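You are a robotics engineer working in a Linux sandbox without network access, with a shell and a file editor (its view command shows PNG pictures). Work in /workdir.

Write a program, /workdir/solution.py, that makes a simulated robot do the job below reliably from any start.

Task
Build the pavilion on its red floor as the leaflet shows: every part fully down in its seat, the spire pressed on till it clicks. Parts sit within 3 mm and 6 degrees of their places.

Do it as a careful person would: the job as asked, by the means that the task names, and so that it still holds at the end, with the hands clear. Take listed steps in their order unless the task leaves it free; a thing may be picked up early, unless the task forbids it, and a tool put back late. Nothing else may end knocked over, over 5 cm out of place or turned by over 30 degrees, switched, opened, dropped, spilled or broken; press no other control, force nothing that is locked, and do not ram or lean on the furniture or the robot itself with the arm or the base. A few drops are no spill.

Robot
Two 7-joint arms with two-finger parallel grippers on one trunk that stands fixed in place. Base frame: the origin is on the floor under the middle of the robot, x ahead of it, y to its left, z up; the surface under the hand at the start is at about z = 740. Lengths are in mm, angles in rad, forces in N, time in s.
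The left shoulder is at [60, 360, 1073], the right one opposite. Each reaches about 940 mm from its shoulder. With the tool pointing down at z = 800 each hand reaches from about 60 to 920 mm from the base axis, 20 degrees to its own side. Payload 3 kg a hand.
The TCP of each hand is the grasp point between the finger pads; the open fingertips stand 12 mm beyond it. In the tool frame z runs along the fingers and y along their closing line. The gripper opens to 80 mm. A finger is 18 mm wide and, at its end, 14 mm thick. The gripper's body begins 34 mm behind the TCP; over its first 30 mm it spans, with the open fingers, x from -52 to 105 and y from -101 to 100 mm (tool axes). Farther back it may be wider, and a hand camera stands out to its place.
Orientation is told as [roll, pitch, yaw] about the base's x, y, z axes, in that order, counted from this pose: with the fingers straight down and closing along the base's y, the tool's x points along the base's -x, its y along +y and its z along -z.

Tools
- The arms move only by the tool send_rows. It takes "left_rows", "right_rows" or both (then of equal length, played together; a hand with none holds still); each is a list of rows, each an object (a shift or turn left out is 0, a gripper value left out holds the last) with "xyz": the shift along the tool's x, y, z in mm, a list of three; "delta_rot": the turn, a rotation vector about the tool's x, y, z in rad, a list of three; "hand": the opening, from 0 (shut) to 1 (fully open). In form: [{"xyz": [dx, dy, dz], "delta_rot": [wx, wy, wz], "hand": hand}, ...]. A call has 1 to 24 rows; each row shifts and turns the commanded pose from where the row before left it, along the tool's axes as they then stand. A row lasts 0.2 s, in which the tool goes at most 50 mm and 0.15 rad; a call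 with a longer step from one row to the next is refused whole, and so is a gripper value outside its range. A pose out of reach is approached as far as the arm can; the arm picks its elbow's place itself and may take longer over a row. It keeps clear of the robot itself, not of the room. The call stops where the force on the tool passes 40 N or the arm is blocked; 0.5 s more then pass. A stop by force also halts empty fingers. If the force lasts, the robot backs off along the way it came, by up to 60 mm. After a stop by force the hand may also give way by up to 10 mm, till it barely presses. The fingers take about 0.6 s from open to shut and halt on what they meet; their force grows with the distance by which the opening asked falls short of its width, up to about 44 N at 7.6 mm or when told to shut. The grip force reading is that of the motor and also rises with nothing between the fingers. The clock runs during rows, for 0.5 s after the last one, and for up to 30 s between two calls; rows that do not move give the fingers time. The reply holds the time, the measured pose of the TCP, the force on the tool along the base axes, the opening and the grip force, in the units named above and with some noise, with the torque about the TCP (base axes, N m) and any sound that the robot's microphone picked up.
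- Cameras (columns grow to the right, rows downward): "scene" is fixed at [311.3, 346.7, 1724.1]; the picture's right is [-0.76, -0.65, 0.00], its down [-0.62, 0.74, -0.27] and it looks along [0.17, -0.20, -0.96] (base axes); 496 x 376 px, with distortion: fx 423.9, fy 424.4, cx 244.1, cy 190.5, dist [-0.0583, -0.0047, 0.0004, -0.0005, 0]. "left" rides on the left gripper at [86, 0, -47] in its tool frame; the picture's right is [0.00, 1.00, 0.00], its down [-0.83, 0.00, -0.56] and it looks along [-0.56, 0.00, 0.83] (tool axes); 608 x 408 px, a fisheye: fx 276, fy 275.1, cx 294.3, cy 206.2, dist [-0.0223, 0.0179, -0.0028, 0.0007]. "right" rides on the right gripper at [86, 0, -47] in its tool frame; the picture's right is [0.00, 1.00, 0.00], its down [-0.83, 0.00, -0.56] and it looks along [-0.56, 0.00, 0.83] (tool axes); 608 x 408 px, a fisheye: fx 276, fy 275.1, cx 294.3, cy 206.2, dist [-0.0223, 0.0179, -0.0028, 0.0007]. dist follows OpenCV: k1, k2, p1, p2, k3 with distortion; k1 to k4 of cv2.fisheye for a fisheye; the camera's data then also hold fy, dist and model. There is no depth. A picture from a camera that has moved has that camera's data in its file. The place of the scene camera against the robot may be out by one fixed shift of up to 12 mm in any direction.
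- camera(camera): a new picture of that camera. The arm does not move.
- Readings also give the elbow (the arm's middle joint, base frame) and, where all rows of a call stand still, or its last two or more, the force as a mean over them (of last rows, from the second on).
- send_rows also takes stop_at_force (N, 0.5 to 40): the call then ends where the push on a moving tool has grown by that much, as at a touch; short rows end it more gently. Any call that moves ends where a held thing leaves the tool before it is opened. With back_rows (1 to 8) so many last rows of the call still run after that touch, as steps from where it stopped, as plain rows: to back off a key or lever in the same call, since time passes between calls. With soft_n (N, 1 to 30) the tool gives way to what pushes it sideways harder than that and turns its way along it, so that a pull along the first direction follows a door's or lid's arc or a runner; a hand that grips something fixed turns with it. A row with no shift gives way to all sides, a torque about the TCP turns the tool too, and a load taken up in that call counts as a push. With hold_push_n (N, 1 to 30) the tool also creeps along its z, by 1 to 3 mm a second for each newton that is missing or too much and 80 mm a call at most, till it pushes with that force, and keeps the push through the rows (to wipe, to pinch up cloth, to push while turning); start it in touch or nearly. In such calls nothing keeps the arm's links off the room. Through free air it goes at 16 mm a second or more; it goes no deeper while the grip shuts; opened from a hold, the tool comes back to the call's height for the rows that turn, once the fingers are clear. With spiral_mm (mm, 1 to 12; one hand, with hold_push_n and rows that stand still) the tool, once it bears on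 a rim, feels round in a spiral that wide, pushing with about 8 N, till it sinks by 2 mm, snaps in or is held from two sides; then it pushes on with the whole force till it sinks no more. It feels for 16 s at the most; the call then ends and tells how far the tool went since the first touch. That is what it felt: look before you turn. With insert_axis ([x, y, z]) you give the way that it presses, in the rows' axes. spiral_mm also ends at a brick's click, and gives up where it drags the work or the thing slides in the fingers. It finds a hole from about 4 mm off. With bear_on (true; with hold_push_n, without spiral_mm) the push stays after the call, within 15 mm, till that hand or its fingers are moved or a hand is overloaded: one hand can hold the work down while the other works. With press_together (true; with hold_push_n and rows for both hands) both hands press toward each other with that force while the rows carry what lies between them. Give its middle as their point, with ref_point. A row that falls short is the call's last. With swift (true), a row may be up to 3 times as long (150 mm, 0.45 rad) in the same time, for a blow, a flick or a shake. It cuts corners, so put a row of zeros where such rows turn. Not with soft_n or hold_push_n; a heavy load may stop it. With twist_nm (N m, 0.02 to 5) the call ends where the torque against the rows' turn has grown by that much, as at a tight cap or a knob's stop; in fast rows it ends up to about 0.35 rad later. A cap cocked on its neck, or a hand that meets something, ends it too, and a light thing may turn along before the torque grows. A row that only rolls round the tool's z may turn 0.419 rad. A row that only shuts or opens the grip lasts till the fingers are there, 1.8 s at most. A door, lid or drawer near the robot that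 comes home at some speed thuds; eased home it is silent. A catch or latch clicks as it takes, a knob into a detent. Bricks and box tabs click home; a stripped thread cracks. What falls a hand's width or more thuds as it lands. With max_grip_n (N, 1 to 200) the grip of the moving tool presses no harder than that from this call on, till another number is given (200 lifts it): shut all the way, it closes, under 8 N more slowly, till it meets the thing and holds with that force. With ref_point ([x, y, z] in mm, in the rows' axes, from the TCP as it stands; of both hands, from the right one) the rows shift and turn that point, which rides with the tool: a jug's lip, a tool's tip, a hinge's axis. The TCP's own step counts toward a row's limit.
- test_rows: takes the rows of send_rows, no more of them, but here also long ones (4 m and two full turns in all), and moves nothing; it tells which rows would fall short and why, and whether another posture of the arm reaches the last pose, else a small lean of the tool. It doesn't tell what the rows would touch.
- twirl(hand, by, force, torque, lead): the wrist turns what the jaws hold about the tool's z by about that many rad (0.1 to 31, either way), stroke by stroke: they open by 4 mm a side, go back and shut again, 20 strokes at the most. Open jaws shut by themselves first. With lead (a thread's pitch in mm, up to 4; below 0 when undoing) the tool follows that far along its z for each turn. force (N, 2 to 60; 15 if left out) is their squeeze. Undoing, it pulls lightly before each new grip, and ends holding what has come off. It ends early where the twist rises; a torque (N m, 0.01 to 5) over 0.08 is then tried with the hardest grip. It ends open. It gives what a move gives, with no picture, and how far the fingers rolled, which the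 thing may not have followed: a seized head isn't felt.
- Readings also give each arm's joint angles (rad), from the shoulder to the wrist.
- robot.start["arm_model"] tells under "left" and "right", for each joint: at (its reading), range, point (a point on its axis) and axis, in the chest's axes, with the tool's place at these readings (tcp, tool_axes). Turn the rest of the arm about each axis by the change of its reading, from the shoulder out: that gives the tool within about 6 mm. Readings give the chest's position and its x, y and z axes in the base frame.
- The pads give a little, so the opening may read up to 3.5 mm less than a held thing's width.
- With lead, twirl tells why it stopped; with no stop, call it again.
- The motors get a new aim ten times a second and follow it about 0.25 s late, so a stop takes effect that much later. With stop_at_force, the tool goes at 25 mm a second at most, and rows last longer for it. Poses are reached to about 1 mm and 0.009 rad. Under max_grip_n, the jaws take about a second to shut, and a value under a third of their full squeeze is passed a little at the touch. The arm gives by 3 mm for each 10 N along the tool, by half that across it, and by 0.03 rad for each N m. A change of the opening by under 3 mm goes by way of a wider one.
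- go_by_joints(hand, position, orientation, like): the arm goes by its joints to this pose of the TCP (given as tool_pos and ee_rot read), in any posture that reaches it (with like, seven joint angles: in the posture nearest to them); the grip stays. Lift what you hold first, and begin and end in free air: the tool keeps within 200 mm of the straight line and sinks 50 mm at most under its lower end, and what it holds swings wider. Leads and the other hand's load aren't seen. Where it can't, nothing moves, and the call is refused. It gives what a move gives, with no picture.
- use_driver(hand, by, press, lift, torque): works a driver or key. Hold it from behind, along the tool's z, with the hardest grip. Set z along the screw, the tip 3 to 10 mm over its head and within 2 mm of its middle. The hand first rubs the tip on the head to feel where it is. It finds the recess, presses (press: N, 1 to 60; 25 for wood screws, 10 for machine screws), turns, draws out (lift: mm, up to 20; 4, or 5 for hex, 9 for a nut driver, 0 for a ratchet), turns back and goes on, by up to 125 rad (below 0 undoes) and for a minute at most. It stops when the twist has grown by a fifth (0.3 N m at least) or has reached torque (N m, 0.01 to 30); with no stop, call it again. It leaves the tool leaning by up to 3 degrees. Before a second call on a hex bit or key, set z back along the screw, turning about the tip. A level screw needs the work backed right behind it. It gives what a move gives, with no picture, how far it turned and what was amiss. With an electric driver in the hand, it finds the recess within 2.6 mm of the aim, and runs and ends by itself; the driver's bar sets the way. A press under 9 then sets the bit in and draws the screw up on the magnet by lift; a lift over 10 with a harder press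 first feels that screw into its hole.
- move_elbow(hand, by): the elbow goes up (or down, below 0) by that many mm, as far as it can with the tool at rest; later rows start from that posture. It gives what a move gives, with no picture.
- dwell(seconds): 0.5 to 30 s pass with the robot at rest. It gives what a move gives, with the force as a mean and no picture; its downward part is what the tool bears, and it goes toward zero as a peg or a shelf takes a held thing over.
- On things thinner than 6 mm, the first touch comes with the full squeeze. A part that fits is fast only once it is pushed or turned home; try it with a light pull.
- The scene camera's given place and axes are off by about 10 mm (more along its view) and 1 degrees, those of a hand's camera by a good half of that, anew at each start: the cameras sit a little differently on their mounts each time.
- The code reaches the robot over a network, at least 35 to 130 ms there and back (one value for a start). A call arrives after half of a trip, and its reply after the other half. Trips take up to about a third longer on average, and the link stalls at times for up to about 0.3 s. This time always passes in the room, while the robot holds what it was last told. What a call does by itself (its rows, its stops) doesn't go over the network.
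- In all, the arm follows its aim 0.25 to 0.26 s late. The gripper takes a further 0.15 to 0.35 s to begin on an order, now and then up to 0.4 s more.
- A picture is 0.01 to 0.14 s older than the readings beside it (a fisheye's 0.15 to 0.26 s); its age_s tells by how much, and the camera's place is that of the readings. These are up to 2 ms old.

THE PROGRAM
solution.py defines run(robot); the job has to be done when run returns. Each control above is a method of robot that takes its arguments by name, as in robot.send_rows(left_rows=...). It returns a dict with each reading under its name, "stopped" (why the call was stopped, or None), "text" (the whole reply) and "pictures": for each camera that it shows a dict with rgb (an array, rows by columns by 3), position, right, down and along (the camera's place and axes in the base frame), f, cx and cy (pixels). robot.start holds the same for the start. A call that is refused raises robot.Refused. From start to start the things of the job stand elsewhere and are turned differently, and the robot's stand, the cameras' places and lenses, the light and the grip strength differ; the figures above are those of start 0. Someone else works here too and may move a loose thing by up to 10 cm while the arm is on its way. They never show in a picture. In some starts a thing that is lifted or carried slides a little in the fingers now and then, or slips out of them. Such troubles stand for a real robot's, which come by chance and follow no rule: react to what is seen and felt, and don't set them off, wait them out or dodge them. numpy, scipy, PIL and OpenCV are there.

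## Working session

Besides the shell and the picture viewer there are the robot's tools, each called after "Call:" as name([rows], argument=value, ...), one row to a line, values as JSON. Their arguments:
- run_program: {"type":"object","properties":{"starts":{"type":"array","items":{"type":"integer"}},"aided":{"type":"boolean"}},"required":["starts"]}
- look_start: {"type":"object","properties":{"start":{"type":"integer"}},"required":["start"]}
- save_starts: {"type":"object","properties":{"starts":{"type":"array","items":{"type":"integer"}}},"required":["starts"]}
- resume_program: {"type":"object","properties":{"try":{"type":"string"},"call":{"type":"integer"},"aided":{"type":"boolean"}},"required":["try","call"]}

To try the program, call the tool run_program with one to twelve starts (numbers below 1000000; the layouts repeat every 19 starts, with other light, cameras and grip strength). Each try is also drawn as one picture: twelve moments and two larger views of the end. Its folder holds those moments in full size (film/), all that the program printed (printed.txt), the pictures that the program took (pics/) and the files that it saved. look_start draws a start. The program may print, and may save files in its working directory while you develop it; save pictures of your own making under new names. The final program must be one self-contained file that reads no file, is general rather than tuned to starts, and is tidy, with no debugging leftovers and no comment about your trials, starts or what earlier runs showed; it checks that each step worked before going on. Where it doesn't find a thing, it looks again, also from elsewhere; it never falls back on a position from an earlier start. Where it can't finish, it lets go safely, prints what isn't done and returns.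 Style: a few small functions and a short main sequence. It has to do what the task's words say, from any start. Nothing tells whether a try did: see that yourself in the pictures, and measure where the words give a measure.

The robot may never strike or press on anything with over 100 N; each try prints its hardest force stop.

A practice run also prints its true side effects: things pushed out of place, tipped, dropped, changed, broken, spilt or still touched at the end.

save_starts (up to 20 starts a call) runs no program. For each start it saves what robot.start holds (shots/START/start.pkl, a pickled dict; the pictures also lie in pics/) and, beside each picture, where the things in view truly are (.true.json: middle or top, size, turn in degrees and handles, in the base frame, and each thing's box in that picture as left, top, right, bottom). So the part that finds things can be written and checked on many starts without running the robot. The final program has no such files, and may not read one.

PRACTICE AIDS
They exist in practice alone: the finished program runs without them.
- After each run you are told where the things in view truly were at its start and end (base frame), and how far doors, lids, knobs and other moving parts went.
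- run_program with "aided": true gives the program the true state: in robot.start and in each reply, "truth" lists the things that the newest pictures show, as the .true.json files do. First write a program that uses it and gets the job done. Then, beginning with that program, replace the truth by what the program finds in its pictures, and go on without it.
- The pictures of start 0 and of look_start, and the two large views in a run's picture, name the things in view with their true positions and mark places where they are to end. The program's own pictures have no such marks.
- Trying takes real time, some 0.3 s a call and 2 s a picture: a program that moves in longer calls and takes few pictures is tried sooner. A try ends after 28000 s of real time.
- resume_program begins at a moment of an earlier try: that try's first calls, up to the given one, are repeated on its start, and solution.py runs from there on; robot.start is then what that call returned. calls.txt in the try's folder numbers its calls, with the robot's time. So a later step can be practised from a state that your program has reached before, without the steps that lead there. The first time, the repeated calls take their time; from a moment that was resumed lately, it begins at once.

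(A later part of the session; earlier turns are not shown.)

```bash
cd /workdir; cat src/h_job.py
```

```text
# ---------------------------------------------------------------- handling a part

PITCHES = np.arange(-10, 11) / 5
SQUEEZE, TOUCH = 18, 3
LEAN = .6  # from which the dome drops back onto its foot
NUDGES = ((0, 0), (0, 0), (.9, 0), (-.9, 0), (0, .8), (0, -.8), (1.8, 0), (-1.8, 0))
Grip = namedtuple("Grip", "hand width firm")  # the hand's pose in the part's frame, and what passes the fingers
Job = namedtuple("Job", "part support seat")  # the seat is a pose in the support's frame


def off_the_ground(hand, level):
    return raised(hand, max(level + 3 - carry(hand, [(-9, 0, 12), (9, 0, 12)])[:, 2].min(), 0))


def firm_grips(part, pitch):
    """Grips square to a part's axis, with the palm clear of it. A railing may also be held by its ends."""
    kind, points, bottom = part.kind, part.points, part.bottom
    heights = [kind.grip_height] + [70, 42] * int(kind is PILLAR and part.toppled)
    for yaw, height in product(kind.grip_yaws, heights):
        hand = off_the_ground(part.pose @ hand_pose(0, 0, height, np.radians(yaw), pitch), bottom)
        back = min(carry(inv(hand), points)[:, 2].min() + 32, 0)
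        if back > -5:
            width = 70 if kind is RAILING and yaw % 180 == 0 else kind.width
            yield Grip(inv(part.pose) @ hand @ pose((0, 0, back)), width, True)


def loose_grips(part, pitch):
    """Grips on a toppled part's middle from any side; they only serve to move it away."""
    middle, points, bottom = carry(part.pose, part.kind.shape.edges[:, :3].mean(0)), part.points, part.bottom
    for yaw in np.radians(np.arange(0, 360, 15)):
        hand = off_the_ground(hand_pose(*middle, yaw, pitch), bottom)
        local = carry(inv(hand), points)
        width = 2 * abs(local[abs(local[:, 0]) < 16, 1]).max()
        if width < 64 and local[:, 2].min() > -32:
            yield Grip(inv(part.pose) @ hand, width, False)


def way_out(part, grip):
    """A part leaves a seat straight upward, and the table leaning as the hand does."""
    return UP if part.support else unit(UP - (part.pose @ grip.hand)[:3, 2])


def turned(kind, seat):
    """All the poses in which a part fits a seat."""
    return [seat @ upright(yaw=yaw) for yaw in np.linspace(0, 2 * np.pi, kind.turns or 24, endpoint=False)]


def choose_grip(site, part, goals, towed=()):
    """The grip that leaves most room both where the part is and at one of its goals, and its effort."""
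    def effort(hand, opening, *more):
        key = opening, *(hand[:3, 1:] * (20, 20, .5)).round().flat
        if key not in known:
            known[key] = site.effort(hand, min(opening, 80), *more)
        return known[key]

    kind, known, best = part.kind, {}, (None, np.inf)
    here, there = site.obstacles(part), site.obstacles(part, *towed)
    only_moved = part.toppled and all(abs(tilt_of(T) - tilt_of(part.pose)) < .01 for T in goals)
    for pitch in sorted(PITCHES, key=lambda p: abs(p - kind.grip_pitch)):
        for grip in chain(firm_grips(part, pitch), loose_grips(part, pitch) if only_moved and abs(pitch) < 1 else ()):
            total = 3 * abs(pitch - kind.grip_pitch) * (1 + (pitch < 0)) + 2 * (grip.width > kind.width)
            total += 12 * (not grip.firm) + sum(abs(grip.hand - hand)[:3, :3].max() < .3 for hand in part.tried)
            if total < best[1]:
                total += effort(part.pose @ grip.hand, grip.width + 20, here, way_out(part, grip))
            if total < best[1]:
                total += min((effort(T @ grip.hand, grip.width + 8, there) for T in goals), default=np.inf)
                best = min(best, (grip, total), key=itemgetter(1))
    return best


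def holds(arm, part):
    return part.support is arm and abs(arm.opening - arm.closed_at) < 5


def grasp(site, part, goals, towed=()):
    """Comes down on a part, watching that it stays where it is, and closes on it."""
    arm, name = site.arm, part.kind.name
    grip, effort = choose_grip(site, part, goals, towed)
    if effort >= BLOCKED:
        raise Trouble(f"the hand has no room for the {name}")
    part.tried, part.width, way = part.tried + (grip.hand,), grip.width, way_out(part, grip)
    above = part.points[:, 2].max() + 22 - (part.pose @ grip.hand)[2, 3]
    arm.open(grip.width + 20)
    site.travel(pose((above + 40) * way) @ part.pose @ grip.hand)
    arm.way_out = way
    for height, step in ((above, 10), (0, 4), (0, 1)):
        if not site.spot(arm.look(), part, SURE if step > 1 else CERTAIN) and step > 1:
            raise Trouble(f"the {name} is not where it was")
        if arm.move(pose(height * way) @ part.pose @ grip.hand, step, stop_at_force=TOUCH):
            raise Trouble(f"the hand met something on its way down to the {name}")
    arm.close(SQUEEZE)
    if not (grip.width - 9 if grip.firm else 5) < arm.opening < grip.width + (3 if grip.firm else 12):
        raise Trouble(f"the grip on the {name} failed")
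    site.spot(arm.look(), part, CERTAIN)


def check_hold(site, view, part):
    """Checks that the part is still held, and follows it where it has slid or turned between the pads."""
    if not holds(site.arm, part):
        raise Trouble(f"the {part.kind.name} slipped out of the fingers")
    shape, T, about = part.kind.shape, part.pose, (view.tool, site.hiders(part))
    _, unmoved = refine([view], shape, T, (.12, .5, .12, .004, .001, .01), *about)
    guesses = [raised(T, -slide) for slide in (0, 3, 6, 10, -3)] + [
        search([view], shape, T, spread, *about)[0] for spread in ((4, 0, 5, 0, .08, 0), (10, 0, 15, 0, .35, 0))]
    T, moved = max((refine([view], shape, guess, (2, .5, 2, .004, .05, .01), *about) for guess in guesses), key=FIT)
    if moved > max(unmoved + .1, CERTAIN - .05):
        part.put(T, site.arm)


def pick(site, part, goals):
    arm = site.arm
    grasp(site, part, goals)
    part.home, arm.clicked = part.pose, False
    part.put(part.pose, arm)
    arm.back_off(20, 5)
    arm.back_off(40, 15)
    check_hold(site, arm.look(), part)


def bring(site, part, goals, height):
    """Carries the held part to a height over the goal at which the hand has most room. Returns its index."""
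    arm, boxes = site.arm, site.obstacles()
    hands = [goal @ inv(part.place) for goal in goals]
    efforts = [site.effort(hand, min(part.width + 8, 80), boxes) + abs(hand - arm.pose)[:3, :3].max() / 50
               for hand in hands]
    if min(efforts, default=np.inf) > BLOCKED + 25:
        raise Trouble(f"the hand has no room to put the {part.kind.name} down")
    site.travel(raised(hands[np.argmin(efforts)], height))
    return np.argmin(efforts)


def misfit(part, goal):
    """How far a part is from a pose: sideways, upward and by its turn."""
    change = inv(goal) @ part.pose
    return np.linalg.norm(change[:2, 3]), change[2, 3], np.linalg.norm(turn_of(change)[:3 if part.kind.turns else 2])


def line_up(site, part, support, seat, height, nudge=(0, 0)):
    """Looks at the held part and its support, and brings the part to a height over its seat."""
    arm = site.arm
    view = arm.look()
    check_hold(site, view, part)
    if part.kind is not ROOF and not site.spot(view, support):  # the roof hides its support
        raise Trouble(f"the {support.kind.name} is not where it was")
    goal = raised(support.pose @ seat, height)
    hand = goal @ inv(part.place) if misfit(part, goal)[2] > .015 else arm.aim
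    shift = (goal - hand @ part.place)[:3, 3] + nudge[0] * np.cross(hand[:3, 1], UP) + nudge[1] * hand[:3, 1]
    if arm.move(pose(shift) @ hand, 8, stop_at_force=2 * TOUCH):
        raise Trouble(f"the {part.kind.name} met something over its seat")


def insert(site, part, support, seat):
    """Feels for the opening of the seat and lowers the held part to its bottom. Returns its place there."""
    arm, kind = site.arm, part.kind
    seat = turned(kind, seat)[bring(site, part, turned(kind, support.pose @ seat), kind.depth + 50)]
    for gap in (15, 4):
        line_up(site, part, support, seat, kind.depth + gap)
    for nudge in NUDGES:
        line_up(site, part, support, seat, kind.depth + 3, nudge)
        over = arm.aim
        stopped = arm.move(raised(over, -5.5), 6, stop_at_force=4 * TOUCH)
        if not stopped and arm.force[2] < TOUCH:
            touched = arm.move(raised(over, -kind.depth - 8), 1.5, stop_at_force=TOUCH + 1)
            if touched and misfit(part, support.pose @ seat)[1] < 3:
                return seat
        arm.move(over, 6)
    raise Trouble(f"the {kind.name} does not go into its seat")


def press_home(arm):
    """Presses harder and harder till a click has been heard."""
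    for force in (8, 14, 22):
        arm.move(raised(arm.aim, -9), .7, stop_at_force=force)
        if arm.clicked:
            return
    raise Trouble("the spire does not click")


def release(site, part):
    """Opens the fingers and lifts them clear of the part."""
    arm = site.arm
    arm.open(part.width + 8)
    if part.kind is PILLAR and not part.toppled:  # its capital may have come to hang on a pad
        arm.back_off(-3, 2)
    arm.back_off(part.points[:, 2].max() + 40 - arm.pose[2, 3], 12)


def free_places(site, part, tilt=0.):
    """Poses of a part, leaning by `tilt`, on clear patches of the table between the places where things stood."""
    def rank(xy):
        return -min(gaps(others, np.array([(*xy, site.table)])).min(), 110), np.linalg.norm(xy - part.pose[:2, 3])

    others, kind = site.obstacles(part)[1:], part.kind
    righting = unit(np.cross(UP, part.pose[:3, 2])) * (tilt - tilt_of(part.pose))
    lean = pose(turn=righting) @ pose(turn=turn_of(part.pose)) @ upright(z=-kind.height / 2)
    model = Thing(kind, raised(lean, site.table - min(Thing(kind, lean).bottom, lean[2, 3])))
    patches = {tuple((a.first + b.first)[:2, 3] / 2) for a, b in product(site.things[:6], repeat=2)}
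    moves = [upright(*xy, 0, yaw) for xy in sorted(patches, key=rank)[:4] for yaw in np.arange(12) * np.pi / 6]
    return [move @ model.pose for move in moves if gaps(others, carry(move, model.points)).min() > 15]


def set_down(site, part, places):
    """Puts the held part down at one of the places."""
    arm = site.arm
    place = places[bring(site, part, places, 40)]
    check_hold(site, arm.look(), part)
    arm.move(raised(place, 8) @ inv(part.place), 8, stop_at_force=2 * TOUCH)
    arm.move(raised(arm.aim, -20), 1.5, stop_at_force=TOUCH)
    part.home = pose((*(part.pose - place)[:2, 3], 0)) @ place
    part.put(part.home, None)
    release(site, part)


def next_goals(site, part, seats):
    """Where to take a part: to its seat, or first to a better stand or a roomier place on the table."""
    def first_within_reach():
        ways = [free_places(site, part)] * int(tilt_of(part.pose) > .5) + [seats]
        ways += [free_places(site, part, LEAN)] * int(part.toppled and part.kind is DOME)
        return next((goals for goals in ways if choose_grip(site, part, goals)[1] < BLOCKED), None)

    def will_do(T):
        place, part.place = part.place, part.place @ inv(part.pose) @ T
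        goals, part.place = first_within_reach(), place
        return goals and choose_grip(site, part, [T])[1] < BLOCKED

    goals = first_within_reach()
    if not goals and choose_grip(site, part, [part.pose])[1] < BLOCKED:
        goals = next(([T] for T in free_places(site, part, tilt_of(part.pose))[::2] if will_do(T)), None)
    return goals or seats


def sits(part, support, seat):
    errors = [misfit(part, support.pose @ T) for T in turned(part.kind, seat)]
    return any(aside < 2.8 and abs(up) < 2 and turn < .1 for aside, up, turn in errors)


def install(site, part, support, seat):
    """Takes a part to its seat and checks that it sits there; or takes it to where it can be gripped better."""
    arm = site.arm
    if part.support is not arm:
        seats = turned(part.kind, support.pose @ seat)
        goals = next_goals(site, part, seats)
        pick(site, part, goals)
        if goals is not seats:
            return set_down(site, part, goals)
    seat = insert(site, part, support, seat)
    if part.kind is SPIRE:
        press_home(arm)
    part.place, part.support = seat, support
    release(site, part)
    view = arm.look()
    site.spot(view, support, .8)
    if not site.spot(view, part) or not sits(part, support, seat):
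        raise Trouble(f"the {part.kind.name} does not sit right")


# ---------------------------------------------------------------- making room

CRAMPED, MOST_SHIFT = 4, 37


def handle(site, base, shift=(0, 0, 0)):
    """The low part in the floor or the block that is best to drag it by, if one can be gripped."""
    efforts = {part: choose_grip(site, part, [pose(shift) @ part.pose], site.family(base))[1]
               for part in site.on(base) if part.kind in (URN, RAILING)}
    return min((part for part in efforts if efforts[part] < BLOCKED), key=efforts.get, default=None)


def grip_effort(site, job):
    return choose_grip(site, job.part, turned(job.part.kind, job.support.pose @ job.seat))[1]


def plan_room(site, jobs):
    """Small shifts of the floor and the block that leave the hand room for the jobs."""
    def strain(shifts):
        moved, total = [(base, shift) for base, shift in zip(bases, shifts) if shift.any()], np.inf
        for base, shift in moved:
            base.place = pose(shift) @ base.place
        if all(distance(base.pose, base.first) < MOST_SHIFT for base, _ in moved):
            total = sum(1 + np.linalg.norm(shift) / 25 + np.exp(1 - site.clearance(base) / 3) for base, shift in moved)
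            total += sum(grip_effort(site, job) for job in jobs)
        for base, shift in moved:
            base.place = inv(pose(shift)) @ base.place
        return total

    bases = [base for base in (site.floor, site.block) if handle(site, base)]
    steps = [np.outer(which, (*step, 0)) for which in product((0, 1), repeat=len(bases)) if any(which)
             for length in (10, 28) for step in ring(8, length)]
    shifts = np.zeros((len(bases), 3))
    least = strain(shifts)
    while steps and least > CRAMPED:
        ranked = sorted(((s, strain(s)) for s in shifts + steps), key=itemgetter(1))
        best = next(((s, total) for s, total in ranked if total < least
                     and all(handle(site, base, shift) for base, shift in zip(bases, s))), None)
        if best is None:
            break
        shifts, least = best
    return [(base, shift) for base, shift in zip(bases, shifts) if shift.any()]


def drag(site, base, shift):
    """Slides the floor or the block over the table by a part that stands in it."""
    arm, part = site.arm, handle(site, base, shift)
    if part:
        grasp(site, part, [pose(shift) @ part.pose], site.family(base))
        before, part.tried = arm.pose, ()
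        arm.move(pose(shift) @ arm.aim, 3, stop_at_force=15)
        base.place = pose((*(arm.pose - before)[:2, 3], 0)) @ base.place
        release(site, part)


def make_room(site, jobs):
    """The railings are gripped so low that the floor or the block may have to give way for them."""
    railings = [job for job in jobs if job.part.kind is RAILING]
    for _ in range(3):
        shifts = plan_room(site, railings)
        if not shifts:
            return
        for base, shift in shifts:
            drag(site, base, shift)
        site.survey(site.overview())


def effort_later(site, jobs, T):
    """How cramped the grip for the last of the jobs will be, with its part at T and the others done."""
    now = [(part, part.place, part.support) for part, _, _ in jobs]
    for part, support, seat in jobs[:-1]:
        part.place, part.support = seat, support
    jobs[-1].part.place = T
    effort = grip_effort(site, jobs[-1])
    for part, place, support in now:
        part.place, part.support = place, support
    return effort


def most_urgent(site, jobs):
    """The first job; or a later one whose part the pillars would hem in, with better places for that part."""
    if jobs[0].part.kind is not PILLAR or site.on(site.arm):
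        return jobs[0], None
    for count, job in enumerate(jobs, 1):
        part, till_then = job.part, jobs[:count]
        if part.kind in (DOME, SPIRE) and len(part.tried) < 3 and effort_later(site, till_then, part.pose) > CRAMPED:
            places = [T for T in free_places(site, part)[::4] if effort_later(site, till_then, T) < CRAMPED]
            if choose_grip(site, part, places)[1] < BLOCKED:
                return job, places
    return jobs[0], None


# ---------------------------------------------------------------- the job

ATTEMPTS = 8
STEPS = [(URN, FLOOR, [upright(z=13)]),
         (RAILING, FLOOR, [upright(x, 0, 13) for x in (-PITCH, PITCH)]),
         (PILLAR, FLOOR, [upright(x, y, 13) for x, y in CORNERS]),
         (ROOF, FLOOR, [upright(z=128)]),
         (DOME, ROOF, [upright(z=34.2)]),
         (SPIRE, DOME, [upright(z=50.6)])]


def prepare(site, idle):
    """Parks the other arm, calibrates the camera and finds everything. Returns the jobs in their order."""
    idle.move(hand_pose(*idle.pose[:2, 3], 1100))
    idle.move(hand_pose(300, -480, 1100), 45)
    site.arm.move(hand_pose(site.arm.pose[0, 3], min(site.arm.pose[1, 3], 350), 1080))
    for poses in (SURVEY, SURVEY + SECOND_LOOK, SURVEY):
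        try:
            views = [site.look_from(T) for T in poses]
            site.calibrate(views)
            for thing in site.survey(views):
                raise Trouble(f"the {thing.kind.name} is not in sight")
            break
        except Trouble as trouble:
            print("Trouble:", trouble)
    else:
        raise Trouble("the parts were not all found")
    for thing in site.things:
        thing.first = thing.home = thing.pose
    by_kind = sorted(site.things, key=lambda thing: thing.pose[1, 3])
    return [Job(part, support, seat) for kind, support_kind, seats in STEPS
            for support in by_kind if support.kind is support_kind
            for part, seat in zip((thing for thing in by_kind if thing.kind is kind), seats)]


def withdraw(site):
    """Lifts the hand out of the work, opening it first unless it holds a part."""
    arm = site.arm
    if not any(holds(arm, load) for load in site.on(arm)):
        for load in site.on(arm):
            load.put(load.home, None)
        arm.open(arm.opening + 12)
    arm.back_off(np.clip(site.table + 260 - arm.pose[2, 3], 60, 200), 10, stop_at_force=20)


def recover(site, part, support, seat, regrip):
    """Finds out how things stand after a trouble."""
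    withdraw(site)
    views = site.overview()
    site.survey(views, part)
    if holds(site.arm, part):
        return set_down(site, part, free_places(site, part)) if regrip else None
    was_on, was_at = part.support, part.pose
    part.put(part.home, None)
    seek(site, part, views, [part.home, was_at, support.pose @ seat])
    if sits(part, support, seat):
        part.put(part.pose, support)
    elif distance(part.pose, was_at) < 5 and was_on is not support:
        part.put(part.pose, was_on)


def persist(site, jobs):
    """Does the first of the jobs, anew after each trouble."""
    def done():
        return part.support is support and (part.kind is not SPIRE or site.arm.clicked)

    part, support, seat = job = jobs[0]
    for attempt in range(ATTEMPTS):
        try:
            if attempt:
                recover(site, *job, regrip=attempt % 2 == 0 or job.part is not part)
            job, places = most_urgent(site, jobs)
            if places:
                pick(site, job.part, places)
                set_down(site, job.part, places)
            elif not done():
                if part.kind is RAILING and not site.on(site.arm):
                    make_room(site, jobs)
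                install(site, part, support, seat)
            if done():
                return
        except Trouble as trouble:
            print("Trouble:", trouble)
    raise Trouble(f"the {part.kind.name} and what follows it are not in place")


def give_up(site):
    """Leaves the hand empty and out of the work."""
    withdraw(site)
    for load in site.on(site.arm):
        try:
            set_down(site, load, free_places(site, load))
        except Trouble:
            site.arm.move(raised(site.arm.aim, site.table - load.bottom), 4, stop_at_force=TOUCH)
            load.put(load.pose, None)
            release(site, load)


def run(robot):
    site = Site(robot)
    try:
        jobs = prepare(site, Arm(robot, "right"))
        for done in range(len(jobs)):
            persist(site, jobs[done:])
        withdraw(site)
        print("The pavilion is built.")
    except Trouble as trouble:
        print("Not done:", trouble)
        give_up(site)
```

```bash
cd /workdir; cat src/f_site.py; cat dev/t30.py
```

```text
# ---------------------------------------------------------------- the site

LEAST_GAP = 1.5
BLOCKED = 100  # the least effort of a pose that the arm cannot take
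SURVEY = [hand_pose(480, y, 1080, 0, .2) for y in (300, 100, -100)] + [hand_pose(560, 330, 1050, 1.2, .1)]
SECOND_LOOK = [hand_pose(640, 250, 1060), hand_pose(640, 0, 1060), hand_pose(450, -50, 1060, -1.2, .3),
               hand_pose(420, 200, 1060, 0, .55)]


class Trouble(Exception):
    """A step has not worked out."""


@dataclass(eq=False)
class Thing:
    kind: Kind
    place: np.ndarray  # its pose on its support
    support: object = None  # another thing or the arm
    first: np.ndarray = None  # its pose at the outset
    home: np.ndarray = None  # its pose before it was last picked up
    width: float = 0  # between the fingers
    tried: tuple = ()  # the grips that it was picked up with

    @property
    def pose(self):
        return self.place if self.support is None else self.support.pose @ self.place

    @property
    def base(self):
        return self.support.base if isinstance(self.support, Thing) else self

    @property
    def boxes(self):
        return [Box(self.pose @ upright(z=(low + high) / 2), (x, y, (high - low) / 2), not self.kind.turns)
                for x, y, low, high in self.kind.boxes]

    @property
    def points(self):
        solid = box_points if self.kind.turns else cylinder_points
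        return carry(self.pose, np.vstack([solid(*box) for box in self.kind.boxes]))

    @property
    def toppled(self):
        return tilt_of(self.pose) > .1

    @property
    def bottom(self):
        return carry(self.pose, self.kind.shape.edges[:, :3])[:, 2].min()

    def put(self, T, support):
        self.place, self.support = T if support is None else inv(support.pose) @ T, support


class Site:
    """The things on the table, and the arm that works among them."""

    def __init__(self, robot):
        self.arm, self.table, self.fixed = Arm(robot, "left"), TABLE, []
        self.things = [Thing(kind, upright()) for kind in (FLOOR, BLOCK, URN, ROOF, DOME, SPIRE)]
        self.floor, self.block = self.things[:2]
        self.things += [Thing(kind, upright(x, y, 8), self.block)
                        for kind, y in ((RAILING, -85), (PILLAR, 0), (PILLAR, 110)) for x in (-36, 36)]

    def on(self, support):
        return [thing for thing in self.things if thing.support is support]

    def family(self, base):
        return [thing for thing in self.things if thing.base is base]

    def obstacles(self, *ignored):
        return self.fixed + [box for thing in self.things
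                             if thing not in ignored and thing.support is not self.arm for box in thing.boxes]

    def hiders(self, *ignored):
        return [(thing.kind.shape, thing.pose) for thing in self.things if thing not in ignored]

    def clearance(self, thing):
        """How far a thing on the table stands from the others."""
        others = [other for other in self.on(None) if other is not thing]
        return min(gaps(self.fixed[1:] + [other.boxes[0] for other in others], thing.points).min(),
                   *(gaps(thing.boxes, other.points).min() for other in others))

    def carried(self):
        """Points on the hand and its load, in the tool's frame."""
        return np.vstack([hand_points(round(float(self.arm.opening))),
                          *(carry(inv(self.arm.pose), load.points) for load in self.on(self.arm))])

    def room(self, joints, points, boxes):
        """How far the elbow, the wrist and points on the hand stay from each box."""
        tool, pivots, _ = self.arm.forward(joints)
        return np.minimum(gaps(boxes, carry(tool, points)), gaps(boxes, pivots[3:5], np.array([125, 85])))

    def effort(self, tool, opening, boxes, way=UP):
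        """How cramped a pose is, with the way to it."""
        points = hand_points(opening)
        gap = gaps(boxes, carry(tool, points))
        if gap.min() > LEAST_GAP:
            postures = [self.arm.solve(T) for T in (tool, pose(100 * way) @ tool)]
            if any(joints is None for joints in postures):
                return 10 * BLOCKED
            gap = np.minimum(*(self.room(joints, points, boxes) for joints in postures))
            swept = np.vstack([carry(tool, points) + length * way for length in range(12, 100, 12)])
            for k in np.flatnonzero(gap < 30):
                if boxes[k].pose[2, 3] > tool[2, 3]:
                    gap[k] = min(gap[k], depths(boxes[k], swept).min())
        return np.exp(-gap / 6).sum() if gap.min() > LEAST_GAP else BLOCKED + 10 * (LEAST_GAP - gap.min())

    def travel(self, goal):
        """Takes the hand and its load through free air, by the shortest way with room."""
        def aside(T, height, inward):
            place = np.minimum(T[:3, 3], (680, 350, np.inf)) if inward else T[:3, 3]
            return pose((*place[:2], max(place[2], height)), turn_of(T))

        def merit(stops):
            postures = [arm.joints] + [arm.solve(T) for T in stops]
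            if any(joints is None for joints in postures):
                return -np.inf
            way = np.vstack([np.linspace(a, b, 2 + int((abs(b - a) * LEVERS).max() / 15))[1:]
                             for a, b in zip(postures, postures[1:])])
            gap = np.min([self.room(joints, points, boxes) for joints in way], 0)
            return -np.exp((30 - gap) / 6).sum() - len(stops) - len(way) / 30

        arm, boxes, points, routes = self.arm, self.obstacles(), self.carried(), []
        for rise, inward in product((0, 60, 130, 220), (False, True)):
            height = min(arm.pose[2, 3], goal[2, 3]) + rise
            stops = [aside(arm.pose, height, False), aside(arm.pose, height, inward),
                     aside(goal, height, inward), aside(goal, height, False), goal]
            routes.append([b for a, b in zip([arm.pose] + stops, stops) if abs(a - b).max() > 1e-6])
        merits = [merit(stops) for stops in routes]
        if max(merits) < -1000:
            raise Trouble("no free way")
        arm.way_out = UP
        for T in routes[np.argmax(merits)]:
            if arm.swing(T, arm.solve(T)):
                raise Trouble("the arm was stopped on its way")

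    def look_from(self, T):
        self.travel(T)
        view = self.arm.look()
        for load in self.on(self.arm):
            view.fingers.add(load.kind.shape, load.place)
        return view

    def look_round(self, point, count=3):
        """Views of a point from several sides."""
        def free(T):
            return gaps(boxes, carry(T, points)).min() > 15 and self.effort(T, 80, boxes) < .5

        views, boxes, points = [], self.obstacles(), self.carried()
        for yaw, pitch in ((1.3, 0), (0, 0), (-1.57, 0), (-.5, .35), (.7, .5), (-1, .6), (-2.5, .4)):
            hand = hand_pose(0, 0, 0, yaw, pitch)
            poses = (pose(point - carry(hand @ LENS, (0, 0, away))) @ hand for away in (250, 300, 360))
            T = next(filter(free, poses), None)
            if T is not None and len(views) < count:
                views.append(self.look_from(T))
        return views

    def spot(self, view, thing, least=SURE):
        """Measures a thing near where it should be; tells whether it is there."""
        spread = 6, 6, 0, 0, 0, (.025 if thing.support else .1) * (thing.kind.turns > 0 or thing.toppled)
        T, fit = locate([view], thing.kind.shape, thing.pose, spread, pose(thing.pose[:3, 3]), self.hiders(thing))
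        if fit > least:
            thing.put(T, thing.support)
        return fit > least

    def vacant(self, found, *ignored):
        """The fits that do not stand inside a known thing."""
        return [(T, fit) for T, fit in found if gaps(self.obstacles(*ignored), carry(T, [(0, 0, 10)])).min() > 0]

    def find(self, views, thing):
        """Looks for a thing, with all that stands on it, all over the table; at a doubtful match it looks closer."""
        family = self.family(thing)
        marker = max((t for t in family if t.kind.colour == thing.kind.colour), key=lambda t: t.pose[2, 3])
        shape, height = Shape(), self.table + marker.pose[2, 3] - thing.pose[2, 3]
        for other in family:
            shape.add(other.kind.shape, inv(marker.pose) @ other.pose)
        hiders, spread = self.hiders(*family), np.array([6, 6, 0, 0, 0, .06])
        found = [refine(views, shape, marker.pose, spread / 2, marker.pose, hiders)]
        if found[0][1] < CERTAIN:
            found += self.vacant(candidates(views, marker.kind, shape, height, hiders), *family)
        for T, fit in sorted(found, key=FIT, reverse=True)[:3]:
            if DOUBTFUL < fit < CERTAIN:
                T, fit = locate(self.look_round(T[:3, 3], 2), shape, T, spread, T, hiders)
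            if fit > SURE:
                thing.place = T @ inv(marker.pose) @ thing.place
                return True
        return False

    def survey(self, views, *ignored):
        """Finds all that stands on the table; what it misses it looks for from elsewhere, and returns if in vain."""
        missing = [thing for thing in self.on(None) if thing not in ignored and not self.find(views, thing)]
        if missing:
            views = [self.look_from(T) for T in SECOND_LOOK]
        return [thing for thing in missing if not self.find(views, thing)]

    def overview(self):
        return [self.look_from(T) for T in SURVEY]

    def calibrate(self, views):
        """Finds the camera's tint and mount, the table's height and the fixtures."""
        def sighting(view):
            fits = [locate([view], FLOOR.shape, guess, (20, 20, 20, 0, 0, .15)) for patch in
                    blobs(view, FLOOR, self.table) for guess in standing_guesses(FLOOR, patch, self.table)]
            return view, *max(fits, key=FIT, default=(None, 0))

        tint = table_tint(views, self.table)
        self.arm.tint = self.arm.tint * tint
        for view in views:
            view.rgb /= tint
        self.fixed = fixtures(views, self.table)
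        seen = [sighting(view) for view in views]
        _, floor, fit = max(seen, key=itemgetter(2))
        if fit < SURE:
            raise Trouble("the floor is not in sight")
        seen += [sighting(view) for view in self.look_round(np.r_[floor[:2, 3], self.table + FLOOR_TOP], 4)]
        seen = [(view, T @ upright(yaw=np.pi * (T[:3, 0] @ floor[:3, 0] < 0))) for view, T, fit in seen if fit > .7]
        floor, fit = fit_mount(*zip(*seen)) if len(seen) > 3 else (None, 0)
        if fit < .75:
            raise Trouble("the views of the floor disagree")
        self.floor.place, self.table, self.arm.mount = floor, floor[2, 3], seen[0][0].mount
        for view in views:
            view.mount = self.arm.mount
        self.fixed = fixtures(views, self.table)


exec(open('/workdir/dev/lib.py').read())
import traceback
def layout(n):
    rng=np.random.default_rng(n); k=int(rng.integers(19)); s=world(k)
    X=round((s.fixed[2].pose[0,3]-848)/50)*50; Y=round((s.fixed[1].pose[1,3]-520-529)/50)*50
    X0,Y0=50*rng.integers(4),50*rng.choice([0,0,1,1,2])
    s.fixed=[Box(pose((X0-X,Y0-Y,0))@b.pose,b.half) for b in s.fixed]
    R=dict(floor=(440,660,130,240),block=(465,570,360,430),roof=(405,700,-95,25))
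    for _ in range(10000):
        for t in s.things[:6]: t.place=upright(3000+500*s.things.index(t),0,s.table)
        ok=True
        for i in (1,0,3,2,4,5):
            t=s.things[i]; r=R.get(t.kind.name,(340,675,-220,330))
            for _ in range(60):
                yaw=np.radians(rng.uniform(-112,-79) if rng.random()<.9 else rng.uniform(-125,-70)) if t.kind is BLOCK else rng.uniform(-np.pi,np.pi)*(t.kind.turns>0)
                t.place=upright(X0+rng.uniform(*r[:2]),Y0+rng.uniform(*r[2:]),s.table,yaw)
                if t.kind in (URN,DOME,SPIRE) and t.pose[1,3]-Y0<-130 and t.pose[0,3]-X0>520: continue
                if s.clearance(t)>(18 if t.kind.turns else 20): break
            else: ok=False; break
        if ok: break
    for t in s.things: t.first=t.home=t.pose
    return s,X0,Y0
LOG=[]
class V:  # stands in for a picture
    def __init__(s): s.fingers=Shape()
def _move(a,goal,step=30,**k):
    stop=None; load=S.on(a); f=k.get('stop_at_force')
    if load and f==TOUCH and (goal@load[0].place)[2,3]<a.pose[2,3]: goal=raised(goal,12); stop='touch'
    if load and f==TOUCH+1: goal=raised(goal,5); stop='touch'
    if f==8: goal=a.aim; a.clicked=True
    q=a.solve(goal)
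    if q is None: LOG.append('unreach%s'%goal[:3,3].round())
    else: a.joints=q
    a.pose=a.aim=goal; return stop
def _swing(a,goal,q,splits=3): a.pose=a.aim=goal; a.joints=q
def _open(a,w): a.opening=min(w,80)
def _close(a,f): a.opening=a.closed_at=CUR[0].width-1
Arm.move,Arm.swing,Arm.open,Arm.close,Arm.look=_move,_swing,_open,_close,lambda a:V()
Site.spot=lambda s,v,t,least=0:True
Site.survey=lambda s,v,*i:[]
check_hold=lambda *a:None
def seek(site,part,views,likely): part.put(likely[1],None)
CUR=[None]; _g=grasp; _cg=choose_grip; LAST=[None]
def choose_grip(*a): LAST[0]=_cg(*a); return LAST[0]
def grasp(site,part,goals,towed=()):
    CUR[0]=part
    try: _g(site,part,goals,towed)
    finally:
        g,e=LAST[0]; LOG.append('%s%s%.0f'%('D'*bool(towed),part.kind.name[:2],e)+'W'*int(g is not None and g.width>60))
def print_(*a): LOG.append('<%s>'%' '.join(map(str,a[1:])))
def jobs_of(site):
    by = sorted(site.things, key=lambda t: t.first[1, 3])
    return [Job(p, s, q) for k, sk, seats in STEPS for s in by if s.kind is sk for p, q in zip((t for t in by if t.kind is k), seats)]
ATTEMPTS=3
def trial(n):
    global S,print
    S,X0,Y0=layout(n); LOG.clear(); t0=time.time(); S.arm.move(SURVEY[0]); out=print; print=print_
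    try:
        J=jobs_of(S)
        for d in range(len(J)): persist(S,J[d:])
        res='ok'
    except Trouble as t: res='FAIL'
    except Exception: res='CRASH '+traceback.format_exc()
    print=out
    print(n,res,X0,Y0,' '.join(LOG),'%.0fs'%(time.time()-t0),flush=True)
if __name__=='__main__':
    for n in map(int,sys.argv[1:]): trial(n)
```

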